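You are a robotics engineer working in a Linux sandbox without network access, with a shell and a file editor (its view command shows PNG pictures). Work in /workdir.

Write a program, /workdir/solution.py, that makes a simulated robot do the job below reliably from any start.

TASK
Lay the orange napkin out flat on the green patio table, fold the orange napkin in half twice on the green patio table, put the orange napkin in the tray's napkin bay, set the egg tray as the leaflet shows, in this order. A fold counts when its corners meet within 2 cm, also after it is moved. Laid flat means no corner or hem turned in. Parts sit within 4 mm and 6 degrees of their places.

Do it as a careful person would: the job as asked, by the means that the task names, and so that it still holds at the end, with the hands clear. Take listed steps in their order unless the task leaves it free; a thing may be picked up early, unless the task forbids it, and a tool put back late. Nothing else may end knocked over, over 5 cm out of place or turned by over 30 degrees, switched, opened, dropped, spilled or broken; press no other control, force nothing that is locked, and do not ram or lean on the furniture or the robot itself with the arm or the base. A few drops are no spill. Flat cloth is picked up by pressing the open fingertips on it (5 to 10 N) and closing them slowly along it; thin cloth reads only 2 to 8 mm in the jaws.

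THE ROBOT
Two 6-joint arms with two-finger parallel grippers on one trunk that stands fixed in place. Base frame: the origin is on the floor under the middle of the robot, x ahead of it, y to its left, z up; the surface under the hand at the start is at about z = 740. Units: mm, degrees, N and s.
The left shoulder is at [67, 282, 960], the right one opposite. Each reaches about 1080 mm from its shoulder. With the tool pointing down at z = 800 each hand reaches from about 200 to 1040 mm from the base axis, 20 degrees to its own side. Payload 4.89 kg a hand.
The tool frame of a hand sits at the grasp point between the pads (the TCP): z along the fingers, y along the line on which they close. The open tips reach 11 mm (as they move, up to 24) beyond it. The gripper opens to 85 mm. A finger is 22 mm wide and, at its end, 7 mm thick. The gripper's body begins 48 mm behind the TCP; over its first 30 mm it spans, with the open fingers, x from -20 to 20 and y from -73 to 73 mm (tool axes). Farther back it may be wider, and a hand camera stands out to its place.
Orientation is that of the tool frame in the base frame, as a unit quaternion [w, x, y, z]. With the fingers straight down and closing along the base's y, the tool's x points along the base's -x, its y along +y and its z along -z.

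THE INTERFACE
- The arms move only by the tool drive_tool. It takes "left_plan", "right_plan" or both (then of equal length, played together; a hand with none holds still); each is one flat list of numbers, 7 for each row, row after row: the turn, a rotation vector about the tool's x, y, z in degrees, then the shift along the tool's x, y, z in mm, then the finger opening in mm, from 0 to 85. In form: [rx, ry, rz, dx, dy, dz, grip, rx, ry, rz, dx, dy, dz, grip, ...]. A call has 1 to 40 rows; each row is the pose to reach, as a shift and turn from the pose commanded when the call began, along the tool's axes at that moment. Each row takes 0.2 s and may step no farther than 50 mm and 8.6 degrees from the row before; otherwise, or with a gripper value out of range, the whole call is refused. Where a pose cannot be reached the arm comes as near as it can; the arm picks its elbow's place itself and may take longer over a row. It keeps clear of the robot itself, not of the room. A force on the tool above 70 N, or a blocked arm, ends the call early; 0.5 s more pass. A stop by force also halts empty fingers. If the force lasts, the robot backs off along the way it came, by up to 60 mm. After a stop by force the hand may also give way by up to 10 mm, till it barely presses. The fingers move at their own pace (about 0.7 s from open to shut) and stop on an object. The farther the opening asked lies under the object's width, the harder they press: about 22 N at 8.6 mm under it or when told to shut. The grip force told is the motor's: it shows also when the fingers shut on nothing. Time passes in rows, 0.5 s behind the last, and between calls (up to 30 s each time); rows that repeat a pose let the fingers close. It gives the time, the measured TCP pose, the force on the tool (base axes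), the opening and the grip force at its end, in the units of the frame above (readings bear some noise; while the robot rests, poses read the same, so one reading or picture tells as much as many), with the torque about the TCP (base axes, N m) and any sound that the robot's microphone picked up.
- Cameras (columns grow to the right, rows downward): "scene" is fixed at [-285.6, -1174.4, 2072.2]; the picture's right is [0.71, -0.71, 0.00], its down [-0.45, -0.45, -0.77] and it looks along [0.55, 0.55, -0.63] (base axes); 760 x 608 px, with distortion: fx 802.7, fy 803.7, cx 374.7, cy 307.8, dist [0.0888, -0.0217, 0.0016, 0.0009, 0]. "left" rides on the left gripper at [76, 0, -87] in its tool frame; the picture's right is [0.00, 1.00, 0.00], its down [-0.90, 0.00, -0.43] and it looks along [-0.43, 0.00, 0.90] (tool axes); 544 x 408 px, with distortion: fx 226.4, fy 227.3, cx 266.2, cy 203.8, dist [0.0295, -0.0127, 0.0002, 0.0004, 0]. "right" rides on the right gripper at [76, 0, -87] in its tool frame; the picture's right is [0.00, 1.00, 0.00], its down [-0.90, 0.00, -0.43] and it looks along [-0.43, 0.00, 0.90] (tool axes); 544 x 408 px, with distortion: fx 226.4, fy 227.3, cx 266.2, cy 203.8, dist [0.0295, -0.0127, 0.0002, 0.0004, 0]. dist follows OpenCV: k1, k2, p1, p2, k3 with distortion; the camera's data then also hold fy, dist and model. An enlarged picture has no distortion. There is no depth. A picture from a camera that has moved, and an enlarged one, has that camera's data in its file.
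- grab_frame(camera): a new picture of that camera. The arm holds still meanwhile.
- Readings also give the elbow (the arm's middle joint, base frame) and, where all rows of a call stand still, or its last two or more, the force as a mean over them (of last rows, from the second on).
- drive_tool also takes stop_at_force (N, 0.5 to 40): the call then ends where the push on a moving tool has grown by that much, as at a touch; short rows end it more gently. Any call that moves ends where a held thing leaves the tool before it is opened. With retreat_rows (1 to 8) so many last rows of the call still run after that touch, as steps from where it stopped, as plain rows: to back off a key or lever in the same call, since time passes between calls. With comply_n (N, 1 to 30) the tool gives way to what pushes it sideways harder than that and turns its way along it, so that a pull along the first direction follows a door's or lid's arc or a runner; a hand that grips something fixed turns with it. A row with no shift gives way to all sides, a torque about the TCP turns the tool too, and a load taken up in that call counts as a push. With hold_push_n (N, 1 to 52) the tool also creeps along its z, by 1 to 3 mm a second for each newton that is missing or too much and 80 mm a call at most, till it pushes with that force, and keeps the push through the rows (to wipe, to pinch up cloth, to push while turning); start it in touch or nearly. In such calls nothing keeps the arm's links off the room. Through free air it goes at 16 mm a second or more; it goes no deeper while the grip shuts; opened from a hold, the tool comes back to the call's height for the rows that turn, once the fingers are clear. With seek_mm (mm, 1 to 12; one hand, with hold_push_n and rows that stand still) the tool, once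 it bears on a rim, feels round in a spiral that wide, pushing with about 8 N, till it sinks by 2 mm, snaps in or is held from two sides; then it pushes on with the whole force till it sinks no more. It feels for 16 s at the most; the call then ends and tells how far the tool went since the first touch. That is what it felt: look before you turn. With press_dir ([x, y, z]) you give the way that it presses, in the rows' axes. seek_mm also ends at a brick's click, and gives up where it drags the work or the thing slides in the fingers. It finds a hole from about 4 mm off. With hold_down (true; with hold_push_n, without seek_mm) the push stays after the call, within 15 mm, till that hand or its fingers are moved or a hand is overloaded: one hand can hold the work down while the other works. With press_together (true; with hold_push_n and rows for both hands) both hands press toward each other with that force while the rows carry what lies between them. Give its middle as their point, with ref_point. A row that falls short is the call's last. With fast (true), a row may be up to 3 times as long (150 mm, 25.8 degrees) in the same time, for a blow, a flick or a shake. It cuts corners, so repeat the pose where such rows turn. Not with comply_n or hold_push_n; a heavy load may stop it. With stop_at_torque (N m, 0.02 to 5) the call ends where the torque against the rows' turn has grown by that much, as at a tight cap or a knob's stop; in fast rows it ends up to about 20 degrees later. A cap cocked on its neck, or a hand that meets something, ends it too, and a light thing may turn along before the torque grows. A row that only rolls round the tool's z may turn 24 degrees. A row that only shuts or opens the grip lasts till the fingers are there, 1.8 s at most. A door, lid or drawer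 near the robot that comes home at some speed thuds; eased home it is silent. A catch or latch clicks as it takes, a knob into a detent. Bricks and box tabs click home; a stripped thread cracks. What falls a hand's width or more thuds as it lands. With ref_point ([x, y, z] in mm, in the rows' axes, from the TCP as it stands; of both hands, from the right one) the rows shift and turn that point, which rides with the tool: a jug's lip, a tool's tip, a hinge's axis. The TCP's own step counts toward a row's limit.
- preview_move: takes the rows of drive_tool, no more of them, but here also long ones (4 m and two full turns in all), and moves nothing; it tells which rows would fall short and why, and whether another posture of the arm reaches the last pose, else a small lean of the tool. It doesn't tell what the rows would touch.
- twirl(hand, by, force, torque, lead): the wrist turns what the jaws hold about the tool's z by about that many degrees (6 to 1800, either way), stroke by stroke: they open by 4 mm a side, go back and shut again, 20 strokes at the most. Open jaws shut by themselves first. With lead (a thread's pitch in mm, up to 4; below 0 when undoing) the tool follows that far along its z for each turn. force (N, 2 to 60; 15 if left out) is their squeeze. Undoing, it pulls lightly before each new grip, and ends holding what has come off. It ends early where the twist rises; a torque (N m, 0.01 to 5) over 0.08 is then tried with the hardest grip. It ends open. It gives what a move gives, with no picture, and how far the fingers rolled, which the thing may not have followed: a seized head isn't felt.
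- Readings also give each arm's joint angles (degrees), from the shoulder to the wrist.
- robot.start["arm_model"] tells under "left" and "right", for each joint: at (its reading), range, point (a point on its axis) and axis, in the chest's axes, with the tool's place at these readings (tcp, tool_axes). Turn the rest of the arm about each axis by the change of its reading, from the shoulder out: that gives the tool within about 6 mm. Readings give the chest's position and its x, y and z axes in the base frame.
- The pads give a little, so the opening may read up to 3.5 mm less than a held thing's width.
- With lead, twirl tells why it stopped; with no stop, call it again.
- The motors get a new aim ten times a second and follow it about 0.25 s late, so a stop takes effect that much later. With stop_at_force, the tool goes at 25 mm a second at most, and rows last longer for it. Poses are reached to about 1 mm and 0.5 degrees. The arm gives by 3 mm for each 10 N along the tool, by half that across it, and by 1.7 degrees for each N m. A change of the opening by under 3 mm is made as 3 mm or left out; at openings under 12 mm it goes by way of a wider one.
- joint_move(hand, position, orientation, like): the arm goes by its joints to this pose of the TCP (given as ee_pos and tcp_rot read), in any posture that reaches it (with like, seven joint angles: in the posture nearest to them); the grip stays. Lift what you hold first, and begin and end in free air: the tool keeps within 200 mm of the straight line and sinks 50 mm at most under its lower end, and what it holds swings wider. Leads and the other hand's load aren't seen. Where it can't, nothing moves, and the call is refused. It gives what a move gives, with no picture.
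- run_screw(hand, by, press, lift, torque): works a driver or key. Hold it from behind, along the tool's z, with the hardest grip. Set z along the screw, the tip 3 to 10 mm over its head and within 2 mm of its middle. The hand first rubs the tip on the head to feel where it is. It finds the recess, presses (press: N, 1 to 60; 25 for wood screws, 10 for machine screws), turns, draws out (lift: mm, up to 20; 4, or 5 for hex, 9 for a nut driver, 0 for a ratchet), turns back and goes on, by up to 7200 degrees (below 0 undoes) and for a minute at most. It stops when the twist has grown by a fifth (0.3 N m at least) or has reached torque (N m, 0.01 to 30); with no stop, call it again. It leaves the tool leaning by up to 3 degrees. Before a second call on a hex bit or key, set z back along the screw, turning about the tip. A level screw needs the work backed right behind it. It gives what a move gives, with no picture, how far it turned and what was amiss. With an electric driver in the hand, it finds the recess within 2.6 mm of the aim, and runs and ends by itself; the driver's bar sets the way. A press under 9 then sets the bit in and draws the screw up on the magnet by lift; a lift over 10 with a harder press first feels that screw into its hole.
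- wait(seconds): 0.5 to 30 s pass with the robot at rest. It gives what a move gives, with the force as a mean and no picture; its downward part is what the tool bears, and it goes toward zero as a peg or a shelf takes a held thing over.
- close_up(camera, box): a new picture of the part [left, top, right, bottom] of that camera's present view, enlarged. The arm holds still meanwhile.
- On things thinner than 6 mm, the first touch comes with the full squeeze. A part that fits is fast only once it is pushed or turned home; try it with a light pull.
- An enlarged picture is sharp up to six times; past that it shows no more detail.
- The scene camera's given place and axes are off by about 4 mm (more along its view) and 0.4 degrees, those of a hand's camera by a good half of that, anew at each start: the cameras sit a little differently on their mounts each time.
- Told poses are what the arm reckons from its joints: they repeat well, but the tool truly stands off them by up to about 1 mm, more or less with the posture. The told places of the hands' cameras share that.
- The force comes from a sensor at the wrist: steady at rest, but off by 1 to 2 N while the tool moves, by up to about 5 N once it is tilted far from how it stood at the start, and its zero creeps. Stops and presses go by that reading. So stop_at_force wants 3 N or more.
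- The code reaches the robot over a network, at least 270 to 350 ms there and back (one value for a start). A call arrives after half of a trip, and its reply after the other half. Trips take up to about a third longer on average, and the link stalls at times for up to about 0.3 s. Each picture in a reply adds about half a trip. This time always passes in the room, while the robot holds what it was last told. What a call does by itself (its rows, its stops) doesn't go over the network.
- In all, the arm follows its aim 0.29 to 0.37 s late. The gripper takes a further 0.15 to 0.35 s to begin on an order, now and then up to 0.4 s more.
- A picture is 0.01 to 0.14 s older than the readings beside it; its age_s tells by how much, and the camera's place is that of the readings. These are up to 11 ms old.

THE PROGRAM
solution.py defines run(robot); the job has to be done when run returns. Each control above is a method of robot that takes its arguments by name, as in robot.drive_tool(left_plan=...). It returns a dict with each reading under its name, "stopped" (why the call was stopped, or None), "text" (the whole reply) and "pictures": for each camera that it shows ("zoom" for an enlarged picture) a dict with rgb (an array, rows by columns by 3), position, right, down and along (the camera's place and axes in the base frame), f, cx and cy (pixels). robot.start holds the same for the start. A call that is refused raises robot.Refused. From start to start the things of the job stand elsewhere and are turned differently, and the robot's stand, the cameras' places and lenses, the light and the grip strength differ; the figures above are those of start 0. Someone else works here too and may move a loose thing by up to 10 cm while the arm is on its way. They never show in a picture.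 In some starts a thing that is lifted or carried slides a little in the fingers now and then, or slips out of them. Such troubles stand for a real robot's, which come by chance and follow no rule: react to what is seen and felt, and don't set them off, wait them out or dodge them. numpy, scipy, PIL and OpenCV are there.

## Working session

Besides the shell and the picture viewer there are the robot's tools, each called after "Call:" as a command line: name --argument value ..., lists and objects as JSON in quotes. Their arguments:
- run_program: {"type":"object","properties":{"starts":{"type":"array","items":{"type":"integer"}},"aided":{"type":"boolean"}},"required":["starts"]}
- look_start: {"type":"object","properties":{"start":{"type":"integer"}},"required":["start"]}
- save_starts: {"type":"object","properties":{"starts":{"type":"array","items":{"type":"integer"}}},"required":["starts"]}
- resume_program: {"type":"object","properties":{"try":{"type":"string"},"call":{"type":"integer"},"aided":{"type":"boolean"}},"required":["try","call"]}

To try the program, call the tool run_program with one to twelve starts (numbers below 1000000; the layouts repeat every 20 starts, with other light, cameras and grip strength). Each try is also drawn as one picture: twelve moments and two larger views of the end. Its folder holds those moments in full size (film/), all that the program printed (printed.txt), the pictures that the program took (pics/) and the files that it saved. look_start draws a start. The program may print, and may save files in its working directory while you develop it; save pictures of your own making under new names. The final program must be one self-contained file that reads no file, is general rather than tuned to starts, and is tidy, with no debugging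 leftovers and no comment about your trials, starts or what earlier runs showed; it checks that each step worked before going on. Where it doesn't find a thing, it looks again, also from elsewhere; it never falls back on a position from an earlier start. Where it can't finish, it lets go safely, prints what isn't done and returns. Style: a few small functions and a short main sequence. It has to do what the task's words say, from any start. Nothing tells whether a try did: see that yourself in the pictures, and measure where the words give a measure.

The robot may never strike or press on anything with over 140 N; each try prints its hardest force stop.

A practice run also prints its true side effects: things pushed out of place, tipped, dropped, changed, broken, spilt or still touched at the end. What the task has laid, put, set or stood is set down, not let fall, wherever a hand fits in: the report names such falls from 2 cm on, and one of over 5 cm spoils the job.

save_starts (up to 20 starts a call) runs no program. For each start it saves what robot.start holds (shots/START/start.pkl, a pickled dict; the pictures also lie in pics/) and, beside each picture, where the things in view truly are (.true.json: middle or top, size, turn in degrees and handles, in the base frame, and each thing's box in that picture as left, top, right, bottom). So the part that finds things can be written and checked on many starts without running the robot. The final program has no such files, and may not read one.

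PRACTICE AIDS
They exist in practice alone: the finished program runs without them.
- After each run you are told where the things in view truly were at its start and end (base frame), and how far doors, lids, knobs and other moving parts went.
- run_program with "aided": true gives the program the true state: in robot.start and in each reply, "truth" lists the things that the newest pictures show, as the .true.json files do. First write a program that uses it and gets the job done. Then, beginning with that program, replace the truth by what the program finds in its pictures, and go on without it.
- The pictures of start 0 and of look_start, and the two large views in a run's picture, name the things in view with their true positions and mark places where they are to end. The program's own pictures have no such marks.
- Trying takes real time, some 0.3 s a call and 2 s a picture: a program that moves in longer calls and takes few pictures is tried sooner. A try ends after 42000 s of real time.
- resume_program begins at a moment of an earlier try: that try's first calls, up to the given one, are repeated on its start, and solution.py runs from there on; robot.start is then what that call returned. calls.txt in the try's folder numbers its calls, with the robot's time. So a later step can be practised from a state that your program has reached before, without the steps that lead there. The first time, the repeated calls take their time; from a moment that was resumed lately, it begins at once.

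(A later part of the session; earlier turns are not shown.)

Call:
run_program --starts '[60,61,62,63,65,66,68,69,70,73,76,78]' --aided true

```text
start 60: the program ran to its end; ended at 528 s after 206 calls; force stops 0; side effects: none; picture: runs/035_start60/film.png
truly, at the start (base frame, mm): orange napkin middle [758.0, 88.0, 759.0], its own corners [[736.0, 119.0, 741.0], [662.0, 52.0, 741.0], [827.0, 41.0, 743.0], [822.0, 161.0, 741.0]], 24% lying open; green patio table top [830.0, 20.0, 740.0], turned -90.0 degrees; tray's napkin bay top [749.0, 358.0, 746.0], turned -90.0 degrees; egg cup middle [898.0, -261.0, 762.0], turned 42.0 degrees; boiled egg middle [829.0, -152.0, 768.0], turned 159.0 degrees; egg cup middle [566.0, -128.0, 762.0], turned 35.0 degrees; boiled egg middle [707.0, -256.0, 768.0], turned -109.0 degrees; salt pot middle [631.0, -278.0, 767.0], turned 36.0 degrees; pepper pot middle [705.0, -164.0, 767.0], turned -84.0 degrees; honey pot middle [526.0, -371.0, 762.0], turned -28.0 degrees; honey pot lid middle [703.0, -458.0, 756.0], turned -135.0 degrees; egg tray middle [688.0, 358.0, 753.0], turned -90.0 degrees
truly, at the end (base frame, mm): orange napkin middle [759.0, 353.0, 750.0], its own corners [[697.0, 277.0, 747.0], [696.0, 268.0, 759.0], [692.0, 272.0, 755.0], [695.0, 279.0, 747.0]], 25% lying open; green patio table top [830.0, 20.0, 740.0], turned -90.0 degrees; tray's napkin bay top [749.0, 358.0, 746.0], turned -90.0 degrees; egg cup middle [842.0, -427.0, 762.0], turned 105.0 degrees; boiled egg middle [898.0, -357.0, 768.0], turned 83.0 degrees; egg cup middle [619.0, -372.0, 762.0], turned 5.0 degrees; boiled egg middle [701.0, -329.0, 768.0], turned -79.0 degrees; salt pot middle [631.0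, -278.0, 767.0], turned 36.0 degrees; pepper pot middle [534.0, -286.0, 767.0], turned -54.0 degrees; honey pot middle [526.0, -371.0, 762.0], turned -28.0 degrees; honey pot lid middle [703.0, -458.0, 756.0], turned -135.0 degrees; egg tray middle [688.0, 358.0, 753.0], turned -90.0 degrees; divider board middle [635.0, -713.0, 776.0], turned -90.0 degrees; cane plate middle [548.0, -760.0, 757.0], turned -90.0 degrees
napkin done 205

start 61: the program ran to its end; ended at 623 s after 239 calls; force stops 0; side effects: none; picture: runs/035_start61/film.png
truly, at the start (base frame, mm): orange napkin middle [694.0, -81.0, 756.0], its own corners [[658.0, -47.0, 741.0], [610.0, -134.0, 742.0], [801.0, -83.0, 741.0], [722.0, 0.0, 741.0]], 28% lying open; green patio table top [730.0, -80.0, 740.0], turned -90.0 degrees; tray's napkin bay top [649.0, 258.0, 746.0], turned -90.0 degrees; egg cup middle [533.0, -228.0, 762.0], turned 173.0 degrees; boiled egg middle [456.0, -435.0, 768.0], turned -179.0 degrees; egg cup middle [738.0, -547.0, 762.0], turned -38.0 degrees; boiled egg middle [784.0, -363.0, 768.0], turned -27.0 degrees; salt pot middle [664.0, -261.0, 767.0], turned -60.0 degrees; pepper pot middle [445.0, -353.0, 767.0], turned 97.0 degrees; honey pot middle [779.0, -161.0, 762.0], turned -106.0 degrees; honey pot lid middle [589.0, -435.0, 756.0], turned 102.0 degrees; egg tray middle [588.0, 258.0, 753.0], turned -90.0 degrees; leaflet middle [944.0, -339.0, 873.0], turned -94.0 degrees
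truly, at the end (base frame, mm): orange napkin middle [653.0, 254.0, 749.0], its own corners [[579.0, 173.0, 750.0], [587.0, 171.0, 747.0], [587.0, 181.0, 759.0], [584.0, 172.0, 750.0]], 26% lying open; green patio table top [730.0, -80.0, 740.0], turned -90.0 degrees; tray's napkin bay top [649.0, 258.0, 746.0], turned -90.0 degrees; egg cup middle [578.0, -602.0, 762.0], turned -174.0 degrees; boiled egg middle [466.0, -538.0, 760.0], turned -148.0 degrees; egg cup middle [738.0, -547.0, 762.0], turned -38.0 degrees; boiled egg middle [784.0, -363.0, 768.0], turned -27.0 degrees; salt pot middle [638.0, -515.0, 767.0], turned -15.0 degrees; pepper pot middle [453.0, -386.0, 755.0], turned 17.0 degrees; honey pot middle [525.0, -502.0, 762.0], turned -30.0 degrees; honey pot lid middle [589.0, -435.0, 756.0], turned 102.0 degrees; egg tray middle [588.0, 258.0, 753.0], turned -90.0 degrees; divider board middle [535.0, -813.0, 776.0], turned -90.0 degrees
napkin done 238

start 62: the program ran to its end; ended at 1597 s after 595 calls; force stops 0; side effects: none; picture: runs/035_start62/film.png
truly, at the start (base frame, mm): orange napkin middle [588.0, 135.0, 758.0], its own corners [[568.0, 170.0, 741.0], [500.0, 118.0, 741.0], [657.0, 55.0, 741.0], [707.0, 146.0, 752.0]], 24% lying open; green patio table top [680.0, 120.0, 740.0], turned -90.0 degrees; tray's napkin bay top [599.0, 458.0, 746.0], turned -90.0 degrees; egg cup middle [692.0, -62.0, 762.0], turned 0.0 degrees; boiled egg middle [460.0, -30.0, 768.0], turned -3.0 degrees; egg cup middle [523.0, -249.0, 762.0], turned -174.0 degrees; boiled egg middle [536.0, -40.0, 768.0], turned -69.0 degrees; salt pot middle [367.0, -216.0, 767.0], turned -104.0 degrees; pepper pot middle [507.0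, -184.0, 767.0], turned -33.0 degrees; honey pot middle [609.0, -350.0, 762.0], turned -89.0 degrees; honey pot lid middle [378.0, 26.0, 756.0], turned -165.0 degrees; egg tray middle [538.0, 458.0, 753.0], turned -90.0 degrees; leaflet middle [886.0, -191.0, 873.0], turned -94.0 degrees
truly, at the end (base frame, mm): orange napkin middle [426.0, 140.0, 743.0], its own corners [[359.0, -12.0, 754.0], [356.0, 271.0, 757.0], [348.0, 263.0, 756.0], [364.0, -14.0, 741.0]], 47% lying open; green patio table top [680.0, 120.0, 740.0], turned -90.0 degrees; tray's napkin bay top [599.0, 458.0, 746.0], turned -90.0 degrees; egg cup middle [708.0, -314.0, 762.0], turned -60.0 degrees; boiled egg middle [512.0, -342.0, 768.0], turned -33.0 degrees; egg cup middle [523.0, -249.0, 762.0], turned -174.0 degrees; boiled egg middle [442.0, -286.0, 768.0], turned -69.0 degrees; salt pot middle [367.0, -216.0, 767.0], turned -104.0 degrees; pepper pot middle [507.0, -184.0, 767.0], turned -33.0 degrees; honey pot middle [609.0, -350.0, 762.0], turned -89.0 degrees; honey pot lid middle [386.0, -356.0, 756.0], turned -165.0 degrees; divider board middle [485.0, -613.0, 776.0], turned -90.0 degrees; egg tray middle [538.0, 458.0, 753.0], turned -90.0 degrees; grooved shelf board middle [535.0, -660.0, 776.0], turned -90.0 degrees; cane plate middle [398.0, -660.0, 757.0], turned -90.0 degrees; divider board middle [485.0, -707.0, 776.0], turned -90.0 degrees
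dev time limit

start 63: the program ran to its end; ended at 1511 s after 567 calls; force stops 0; side effects: none; picture: runs/035_start63/film.png
truly, at the start (base frame, mm): orange napkin middle [667.0, 27.0, 759.0], its own corners [[622.0, 51.0, 741.0], [599.0, -39.0, 741.0], [761.0, 25.0, 741.0], [708.0, 131.0, 741.0]], 25% lying open; green patio table top [780.0, 20.0, 740.0], turned -90.0 degrees; tray's napkin bay top [699.0, 358.0, 746.0], turned -90.0 degrees; egg cup middle [776.0, -159.0, 762.0], turned -156.0 degrees; boiled egg middle [587.0, -211.0, 768.0], turned -97.0 degrees; egg cup middle [736.0, -422.0, 762.0], turned -5.0 degrees; boiled egg middle [479.0, -39.0, 768.0], turned 51.0 degrees; salt pot middle [631.0, -318.0, 767.0], turned -140.0 degrees; pepper pot middle [666.0, -482.0, 767.0], turned 159.0 degrees; honey pot middle [549.0, -402.0, 762.0], turned -49.0 degrees; honey pot lid middle [701.0, -177.0, 756.0], turned 167.0 degrees; egg tray middle [638.0, 358.0, 753.0], turned -90.0 degrees
truly, at the end (base frame, mm): orange napkin middle [540.0, 24.0, 742.0], its own corners [[465.0, 177.0, 743.0], [467.0, 183.0, 745.0], [456.0, -130.0, 742.0], [465.0, -126.0, 750.0]], 50% lying open; green patio table top [780.0, 20.0, 740.0], turned -90.0 degrees; tray's napkin bay top [699.0, 358.0, 746.0], turned -90.0 degrees; egg cup middle [811.0, -470.0, 762.0], turned 145.0 degrees; boiled egg middle [546.0, -289.0, 768.0], turned -98.0 degrees; egg cup middle [736.0, -422.0, 762.0], turned -5.0 degrees; boiled egg middle [476.0, -345.0, 768.0], turned 51.0 degrees; salt pot middle [631.0, -318.0, 767.0], turned -140.0 degrees; pepper pot middle [666.0, -482.0, 767.0], turned 159.0 degrees; honey pot middle [549.0, -402.0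, 762.0], turned -49.0 degrees; honey pot lid middle [644.0, -400.0, 756.0], turned 167.0 degrees; egg tray middle [638.0, 358.0, 753.0], turned -90.0 degrees; divider board middle [585.0, -713.0, 776.0], turned -90.0 degrees; cane plate middle [498.0, -760.0, 757.0], turned -90.0 degrees; grooved shelf board middle [635.0, -760.0, 776.0], turned -90.0 degrees
dev time limit

start 65: the program ran to its end; ended at 1228 s after 457 calls; force stops 0; side effects: none; picture: runs/035_start65/film.png
truly, at the start (base frame, mm): orange napkin middle [646.0, 4.0, 759.0], its own corners [[610.0, 32.0, 741.0], [562.0, -34.0, 741.0], [743.0, -58.0, 741.0], [708.0, 102.0, 741.0]], 26% lying open; green patio table top [780.0, 20.0, 740.0], turned -90.0 degrees; tray's napkin bay top [699.0, 358.0, 746.0], turned -90.0 degrees; egg cup middle [493.0, -505.0, 762.0], turned -146.0 degrees; boiled egg middle [604.0, -144.0, 768.0], turned -85.0 degrees; egg cup middle [577.0, -498.0, 762.0], turned 35.0 degrees; boiled egg middle [710.0, -453.0, 768.0], turned -175.0 degrees; salt pot middle [497.0, -66.0, 767.0], turned -170.0 degrees; pepper pot middle [824.0, -149.0, 767.0], turned -141.0 degrees; honey pot middle [628.0, -399.0, 762.0], turned 0.0 degrees; honey pot lid middle [620.0, -276.0, 756.0], turned -163.0 degrees; egg tray middle [638.0, 358.0, 753.0], turned -90.0 degrees
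truly, at the end (base frame, mm): orange napkin middle [708.0, 361.0, 750.0], its own corners [[636.0, 286.0, 750.0], [647.0, 284.0, 766.0], [652.0, 270.0, 755.0], [634.0, 288.0, 750.0]], 26% lying open; green patio table top [780.0, 20.0, 740.0], turned -90.0 degrees; tray's napkin bay top [699.0, 358.0, 746.0], turned -90.0 degrees; egg cup middle [493.0, -505.0, 762.0], turned -146.0 degrees; boiled egg middle [530.0, -292.0, 768.0], turned -84.0 degrees; egg cup middle [577.0, -498.0, 762.0], turned 35.0 degrees; boiled egg middle [710.0, -453.0, 768.0], turned -175.0 degrees; salt pot middle [502.0, -376.0, 767.0], turned -154.0 degrees; pepper pot middle [810.0, -419.0, 767.0], turned -141.0 degrees; honey pot middle [628.0, -399.0, 762.0], turned 0.0 degrees; honey pot lid middle [620.0, -276.0, 756.0], turned -163.0 degrees; egg tray middle [638.0, 358.0, 753.0], turned -90.0 degrees; divider board middle [585.0, -713.0, 776.0], turned -90.0 degrees; cane plate middle [498.0, -760.0, 757.0], turned -90.0 degrees; grooved shelf board middle [635.0, -760.0, 776.0], turned -90.0 degrees
napkin done 456

start 66: the program ran to its end; ended at 1540 s after 579 calls; force stops 0; side effects: none; picture: runs/035_start66/film.png
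truly, at the start (base frame, mm): orange napkin middle [834.0, -14.0, 760.0], its own corners [[801.0, 9.0, 741.0], [784.0, -101.0, 741.0], [921.0, -27.0, 741.0], [938.0, 55.0, 741.0]], 25% lying open; green patio table top [880.0, -80.0, 740.0], turned -90.0 degrees; tray's napkin bay top [799.0, 258.0, 746.0], turned -90.0 degrees; egg cup middle [704.0, -330.0, 762.0], turned -99.0 degrees; boiled egg middle [809.0, -227.0, 768.0], turned -131.0 degrees; egg cup middle [605.0, -270.0, 762.0], turned 107.0 degrees; boiled egg middle [853.0, -513.0, 768.0], turned -166.0 degrees; salt pot middle [578.0, -551.0, 767.0], turned 155.0 degrees; pepper pot middle [923.0, -189.0, 767.0], turned 147.0 degrees; honey pot middle [767.0, -527.0, 762.0], turned 144.0 degrees; honey pot lid middle [701.0, -237.0, 756.0], turned 3.0 degrees; egg tray middle [738.0, 258.0, 753.0], turned -90.0 degrees
truly, at the end (base frame, mm): orange napkin middle [637.0, 197.0, 764.0], its own corners [[634.0, 324.0, 758.0], [643.0, 289.0, 777.0], [597.0, 26.0, 752.0], [613.0, 322.0, 758.0]], 33% lying open; green patio table top [880.0, -80.0, 740.0], turned -90.0 degrees; tray's napkin bay top [799.0, 258.0, 746.0], turned -90.0 degrees; egg cup middle [698.0, -389.0, 762.0], turned -69.0 degrees; boiled egg middle [923.0, -571.0, 768.0], turned -113.0 degrees; egg cup middle [600.0, -388.0, 762.0], turned 108.0 degrees; boiled egg middle [853.0, -513.0, 768.0], turned -166.0 degrees; salt pot middle [578.0, -551.0, 767.0], turned 155.0 degrees; pepper pot middle [839.0, -598.0, 767.0], turned 177.0 degrees; honey pot middle [767.0, -527.0, 762.0], turned 144.0 degrees; honey pot lid middle [671.0, -473.0, 756.0], turned 18.0 degrees
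dev time limit

start 68: the program ran to its end; ended at 793 s after 300 calls; force stops 0; side effects: none; picture: runs/035_start68/film.png
truly, at the start (base frame, mm): orange napkin middle [702.0, 106.0, 760.0], its own corners [[666.0, 139.0, 741.0], [618.0, 57.0, 742.0], [776.0, 68.0, 741.0], [788.0, 201.0, 741.0]], 27% lying open; green patio table top [780.0, 120.0, 740.0], turned -90.0 degrees; tray's napkin bay top [699.0, 458.0, 746.0], turned -90.0 degrees; egg cup middle [637.0, -420.0, 762.0], turned -152.0 degrees; boiled egg middle [573.0, -244.0, 768.0], turned -92.0 degrees; egg cup middle [583.0, -129.0, 762.0], turned 8.0 degrees; boiled egg middle [611.0, -42.0, 768.0], turned 0.0 degrees; salt pot middle [499.0, -23.0, 767.0], turned -25.0 degrees; pepper pot middle [479.0, -130.0, 767.0], turned -6.0 degrees; honey pot middle [511.0, -296.0, 762.0], turned -95.0 degrees; honey pot lid middle [831.0, -302.0, 756.0], turned -8.0 degrees; egg tray middle [638.0, 458.0, 753.0], turned -90.0 degrees; leaflet middle [994.0, -152.0, 873.0], turned -92.0 degrees
truly, at the end (base frame, mm): orange napkin middle [706.0, 460.0, 749.0], its own corners [[640.0, 381.0, 747.0], [642.0, 380.0, 750.0], [638.0, 376.0, 748.0], [634.0, 389.0, 769.0]], 25% lying open; green patio table top [780.0, 120.0, 740.0], turned -90.0 degrees; tray's napkin bay top [699.0, 458.0, 746.0], turned -90.0 degrees; egg cup middle [637.0, -420.0, 762.0], turned -152.0 degrees; boiled egg middle [573.0, -244.0, 768.0], turned -92.0 degrees; egg cup middle [651.0, -190.0, 762.0], turned -8.0 degrees; boiled egg middle [651.0, -289.0, 768.0], turned -30.0 degrees; salt pot middle [580.0, -359.0, 767.0], turned -25.0 degrees; pepper pot middle [496.0, -191.0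, 767.0], turned -7.0 degrees; honey pot middle [511.0, -296.0, 762.0], turned -95.0 degrees; honey pot lid middle [831.0, -302.0, 756.0], turned -8.0 degrees; divider board middle [585.0, -613.0, 776.0], turned -90.0 degrees; egg tray middle [638.0, 458.0, 753.0], turned -90.0 degrees; cane plate middle [498.0, -660.0, 757.0], turned -90.0 degrees; grooved shelf board middle [635.0, -660.0, 776.0], turned -90.0 degrees; divider board middle [585.0, -707.0, 776.0], turned -90.0 degrees
napkin done 299

start 69: the program ran to its end; ended at 576 s after 214 calls; force stops 0; side effects: none; picture: runs/035_start69/film.png
truly, at the start (base frame, mm): orange napkin middle [802.0, 105.0, 759.0], its own corners [[771.0, 142.0, 741.0], [744.0, 42.0, 741.0], [854.0, 83.0, 745.0], [826.0, 196.0, 741.0]], 23% lying open; green patio table top [830.0, 70.0, 740.0], turned -90.0 degrees; tray's napkin bay top [749.0, 408.0, 746.0], turned -90.0 degrees; egg cup middle [595.0, -169.0, 762.0], turned -101.0 degrees; boiled egg middle [743.0, -139.0, 768.0], turned 28.0 degrees; egg cup middle [819.0, -340.0, 762.0], turned 116.0 degrees; boiled egg middle [562.0, -243.0, 768.0], turned 174.0 degrees; salt pot middle [582.0, -77.0, 767.0], turned -130.0 degrees; pepper pot middle [867.0, -211.0, 767.0], turned -84.0 degrees; honey pot middle [763.0, -425.0, 762.0], turned -169.0 degrees; honey pot lid middle [692.0, -275.0, 756.0], turned -159.0 degrees; egg tray middle [688.0, 408.0, 753.0], turned -90.0 degrees
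truly, at the end (base frame, mm): orange napkin middle [756.0, 405.0, 749.0], its own corners [[677.0, 333.0, 752.0], [690.0, 326.0, 756.0], [688.0, 323.0, 748.0], [686.0, 322.0, 747.0]], 26% lying open; green patio table top [830.0, 70.0, 740.0], turned -90.0 degrees; tray's napkin bay top [749.0, 408.0, 746.0], turned -90.0 degrees; egg cup middle [662.0, -215.0, 762.0], turned -102.0 degrees; boiled egg middle [609.0, -320.0, 768.0], turned 43.0 degrees; egg cup middle [819.0, -340.0, 762.0], turned 116.0 degrees; boiled egg middle [562.0, -243.0, 768.0], turned 174.0 degrees; salt pot middle [539.0, -375.0, 767.0], turned -104.0 degrees; pepper pot middle [867.0, -211.0, 767.0], turned -84.0 degrees; honey pot middle [763.0, -425.0, 762.0], turned -169.0 degrees; honey pot lid middle [692.0, -275.0, 756.0], turned -159.0 degrees; divider board middle [635.0, -663.0, 776.0], turned -90.0 degrees; egg tray middle [688.0, 408.0, 753.0], turned -90.0 degrees; cane plate middle [548.0, -710.0, 757.0], turned -90.0 degrees; grooved shelf board middle [685.0, -710.0, 776.0], turned -90.0 degrees; divider board middle [635.0, -757.0, 776.0], turned -90.0 degrees
napkin done 213

start 70: the program ran to its end; ended at 536 s after 204 calls; force stops 0; side effects: none; picture: runs/035_start70/film.png
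truly, at the start (base frame, mm): orange napkin middle [737.0, 188.0, 760.0], its own corners [[707.0, 221.0, 741.0], [647.0, 138.0, 746.0], [801.0, 136.0, 741.0], [855.0, 250.0, 741.0]], 27% lying open; green patio table top [830.0, 120.0, 740.0], turned -90.0 degrees; tray's napkin bay top [749.0, 458.0, 746.0], turned -90.0 degrees; egg cup middle [663.0, -272.0, 762.0], turned 178.0 degrees; boiled egg middle [717.0, -127.0, 768.0], turned -30.0 degrees; egg cup middle [828.0, -41.0, 762.0], turned -64.0 degrees; boiled egg middle [569.0, -36.0, 768.0], turned -64.0 degrees; salt pot middle [700.0, -61.0, 767.0], turned 33.0 degrees; pepper pot middle [586.0, -136.0, 767.0], turned 97.0 degrees; honey pot middle [918.0, -87.0, 762.0], turned -10.0 degrees; honey pot lid middle [602.0, -399.0, 756.0], turned -1.0 degrees; egg tray middle [688.0, 458.0, 753.0], turned -90.0 degrees
truly, at the end (base frame, mm): orange napkin middle [764.0, 457.0, 750.0], its own corners [[701.0, 370.0, 748.0], [701.0, 369.0, 747.0], [703.0, 380.0, 755.0], [707.0, 375.0, 765.0]], 25% lying open; green patio table top [830.0, 120.0, 740.0], turned -90.0 degrees; tray's napkin bay top [749.0, 458.0, 746.0], turned -90.0 degrees; egg cup middle [663.0, -272.0, 762.0], turned 178.0 degrees; boiled egg middle [703.0, -189.0, 768.0], turned 15.0 degrees; egg cup middle [898.0, -287.0, 762.0], turned -94.0 degrees; boiled egg middle [744.0, -314.0, 768.0], turned -63.0 degrees; salt pot middle [562.0, -272.0, 767.0], turned 48.0 degrees; pepper pot middle [590.0, -188.0, 767.0], turned 111.0 degrees; honey pot middle [912.0, -189.0, 762.0], turned -9.0 degrees; honey pot lid middle [602.0, -399.0, 756.0], turned -1.0 degrees; divider board middle [635.0, -613.0, 776.0], turned -90.0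 degrees; cane plate middle [548.0, -660.0, 757.0], turned -90.0 degrees; egg tray middle [688.0, 458.0, 753.0], turned -90.0 degrees; divider board middle [635.0, -707.0, 776.0], turned -90.0 degrees; grooved shelf board middle [685.0, -660.0, 776.0], turned -90.0 degrees
napkin done 203

start 73: the program ran to its end; ended at 1572 s after 586 calls; force stops 0; side effects: none; picture: runs/035_start73/film.png
truly, at the start (base frame, mm): orange napkin middle [619.0, -37.0, 760.0], its own corners [[587.0, 0.0, 741.0], [530.0, -61.0, 741.0], [699.0, -73.0, 751.0], [718.0, 34.0, 751.0]], 23% lying open; green patio table top [730.0, -80.0, 740.0], turned -90.0 degrees; tray's napkin bay top [649.0, 258.0, 746.0], turned -90.0 degrees; egg cup middle [728.0, -580.0, 762.0], turned -74.0 degrees; boiled egg middle [793.0, -312.0, 768.0], turned -133.0 degrees; egg cup middle [782.0, -493.0, 762.0], turned 68.0 degrees; boiled egg middle [644.0, -397.0, 768.0], turned 132.0 degrees; salt pot middle [688.0, -221.0, 767.0], turned 74.0 degrees; pepper pot middle [509.0, -591.0, 767.0], turned 98.0 degrees; honey pot middle [551.0, -443.0, 762.0], turned -13.0 degrees; honey pot lid middle [643.0, -483.0, 756.0], turned 18.0 degrees; egg tray middle [588.0, 258.0, 753.0], turned -90.0 degrees; divider board middle [535.0, -813.0, 776.0], turned -90.0 degrees
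truly, at the end (base frame, mm): orange napkin middle [470.0, -65.0, 743.0], its own corners [[393.0, 86.0, 746.0], [385.0, 78.0, 741.0], [397.0, -223.0, 745.0], [404.0, -224.0, 743.0]], 50% lying open; green patio table top [730.0, -80.0, 740.0], turned -90.0 degrees; tray's napkin bay top [649.0, 258.0, 746.0], turned -90.0 degrees; egg cup middle [728.0, -580.0, 762.0], turned -74.0 degrees; boiled egg middle [800.0, -388.0, 768.0], turned -134.0 degrees; egg cup middle [782.0, -493.0, 762.0], turned 68.0 degrees; boiled egg middle [644.0, -397.0, 768.0], turned 132.0 degrees; salt pot middle [491.0, -388.0, 767.0], turned 104.0 degrees; pepper pot middle [509.0, -591.0, 767.0], turned 98.0 degrees; honey pot middle [551.0, -443.0, 762.0], turned -13.0 degrees; honey pot lid middle [643.0, -483.0, 756.0], turned 18.0 degrees; egg tray middle [588.0, 258.0, 753.0], turned -90.0 degrees
dev time limit

start 76: the program ran to its end; ended at 1259 s after 465 calls; force stops 0; side effects: none; picture: runs/035_start76/film.png
truly, at the start (base frame, mm): orange napkin middle [597.0, 110.0, 758.0], its own corners [[560.0, 148.0, 741.0], [507.0, 48.0, 741.0], [670.0, 57.0, 746.0], [714.0, 188.0, 741.0]], 31% lying open; green patio table top [730.0, 70.0, 740.0], turned -90.0 degrees; tray's napkin bay top [649.0, 408.0, 746.0], turned -90.0 degrees; egg cup middle [634.0, -77.0, 762.0], turned -1.0 degrees; boiled egg middle [643.0, -198.0, 768.0], turned -36.0 degrees; egg cup middle [617.0, -427.0, 762.0], turned -66.0 degrees; boiled egg middle [760.0, -286.0, 768.0], turned 59.0 degrees; salt pot middle [769.0, -25.0, 767.0], turned -33.0 degrees; pepper pot middle [567.0, -213.0, 767.0], turned -30.0 degrees; honey pot middle [720.0, -388.0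, 762.0], turned -10.0 degrees; honey pot lid middle [574.0, -296.0, 756.0], turned 158.0 degrees; leaflet middle [940.0, -196.0, 873.0], turned -85.0 degrees; egg tray middle [588.0, 408.0, 753.0], turned -90.0 degrees
truly, at the end (base frame, mm): orange napkin middle [665.0, 400.0, 751.0], its own corners [[617.0, 311.0, 763.0], [627.0, 333.0, 764.0], [603.0, 314.0, 747.0], [596.0, 318.0, 754.0]], 25% lying open; green patio table top [730.0, 70.0, 740.0], turned -90.0 degrees; tray's napkin bay top [649.0, 408.0, 746.0], turned -90.0 degrees; egg cup middle [508.0, -362.0, 762.0], turned -17.0 degrees; boiled egg middle [493.0, -264.0, 768.0], turned -37.0 degrees; egg cup middle [617.0, -427.0, 762.0], turned -66.0 degrees; boiled egg middle [760.0, -286.0, 768.0], turned 59.0 degrees; salt pot middle [801.0, -419.0, 767.0], turned -33.0 degrees; pepper pot middle [567.0, -213.0, 767.0], turned -30.0 degrees; honey pot middle [720.0, -388.0, 762.0], turned -10.0 degrees; honey pot lid middle [574.0, -296.0, 756.0], turned 158.0 degrees; egg tray middle [588.0, 408.0, 753.0], turned -90.0 degrees; divider board middle [535.0, -663.0, 776.0], turned -90.0 degrees; cane plate middle [448.0, -710.0, 757.0], turned -90.0 degrees; grooved shelf board middle [585.0, -710.0, 776.0], turned -90.0 degrees; divider board middle [535.0, -757.0, 776.0], turned -90.0 degrees
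napkin done 464

start 78: the program ran to its end; ended at 1504 s after 574 calls; force stops 2, the hardest at 92 N; side effects: none; picture: runs/035_start78/film.png
truly, at the start (base frame, mm): orange napkin middle [631.0, 76.0, 759.0], its own corners [[610.0, 116.0, 741.0], [546.0, 49.0, 741.0], [708.0, 30.0, 743.0], [696.0, 176.0, 741.0]], 27% lying open; green patio table top [680.0, 70.0, 740.0], turned -90.0 degrees; tray's napkin bay top [599.0, 408.0, 746.0], turned -90.0 degrees; egg cup middle [511.0, -463.0, 762.0], turned -79.0 degrees; boiled egg middle [597.0, -164.0, 768.0], turned 131.0 degrees; egg cup middle [521.0, -70.0, 762.0], turned 59.0 degrees; boiled egg middle [440.0, -297.0, 768.0], turned -179.0 degrees; salt pot middle [429.0, -227.0, 767.0], turned -73.0 degrees; pepper pot middle [410.0, -83.0, 767.0], turned -147.0 degrees; honey pot middle [651.0, -404.0, 762.0], turned 31.0 degrees; honey pot lid middle [531.0, -272.0, 756.0], turned 28.0 degrees; egg tray middle [538.0, 408.0, 753.0], turned -90.0 degrees; leaflet middle [872.0, -226.0, 873.0], turned -87.0 degrees
truly, at the end (base frame, mm): orange napkin middle [570.0, 70.0, 745.0], its own corners [[499.0, 49.0, 742.0], [622.0, 271.0, 741.0], [395.0, 103.0, 741.0], [577.0, -141.0, 741.0]], 64% lying open; green patio table top [680.0, 70.0, 740.0], turned -90.0 degrees; tray's napkin bay top [599.0, 408.0, 746.0], turned -90.0 degrees; egg cup middle [511.0, -463.0, 762.0], turned -79.0 degrees; boiled egg middle [494.0, -227.0, 760.0], turned 120.0 degrees; egg cup middle [566.0, -354.0, 762.0], turned 43.0 degrees; boiled egg middle [440.0, -297.0, 768.0], turned -179.0 degrees; salt pot middle [429.0, -227.0, 767.0], turned -73.0 degrees; pepper pot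 middle [383.0, -369.0, 767.0], turned -146.0 degrees; honey pot middle [651.0, -404.0, 762.0], turned 31.0 degrees; honey pot lid middle [531.0, -272.0, 756.0], turned 28.0 degrees; egg tray middle [538.0, 408.0, 753.0], turned -90.0 degrees; divider board middle [485.0, -663.0, 776.0], turned -90.0 degrees; grooved shelf board middle [535.0, -710.0, 776.0], turned -90.0 degrees; cane plate middle [398.0, -710.0, 757.0], turned -90.0 degrees; plain shelf board middle [585.0, -710.0, 776.0], turned -90.0 degrees
dev time limit
```

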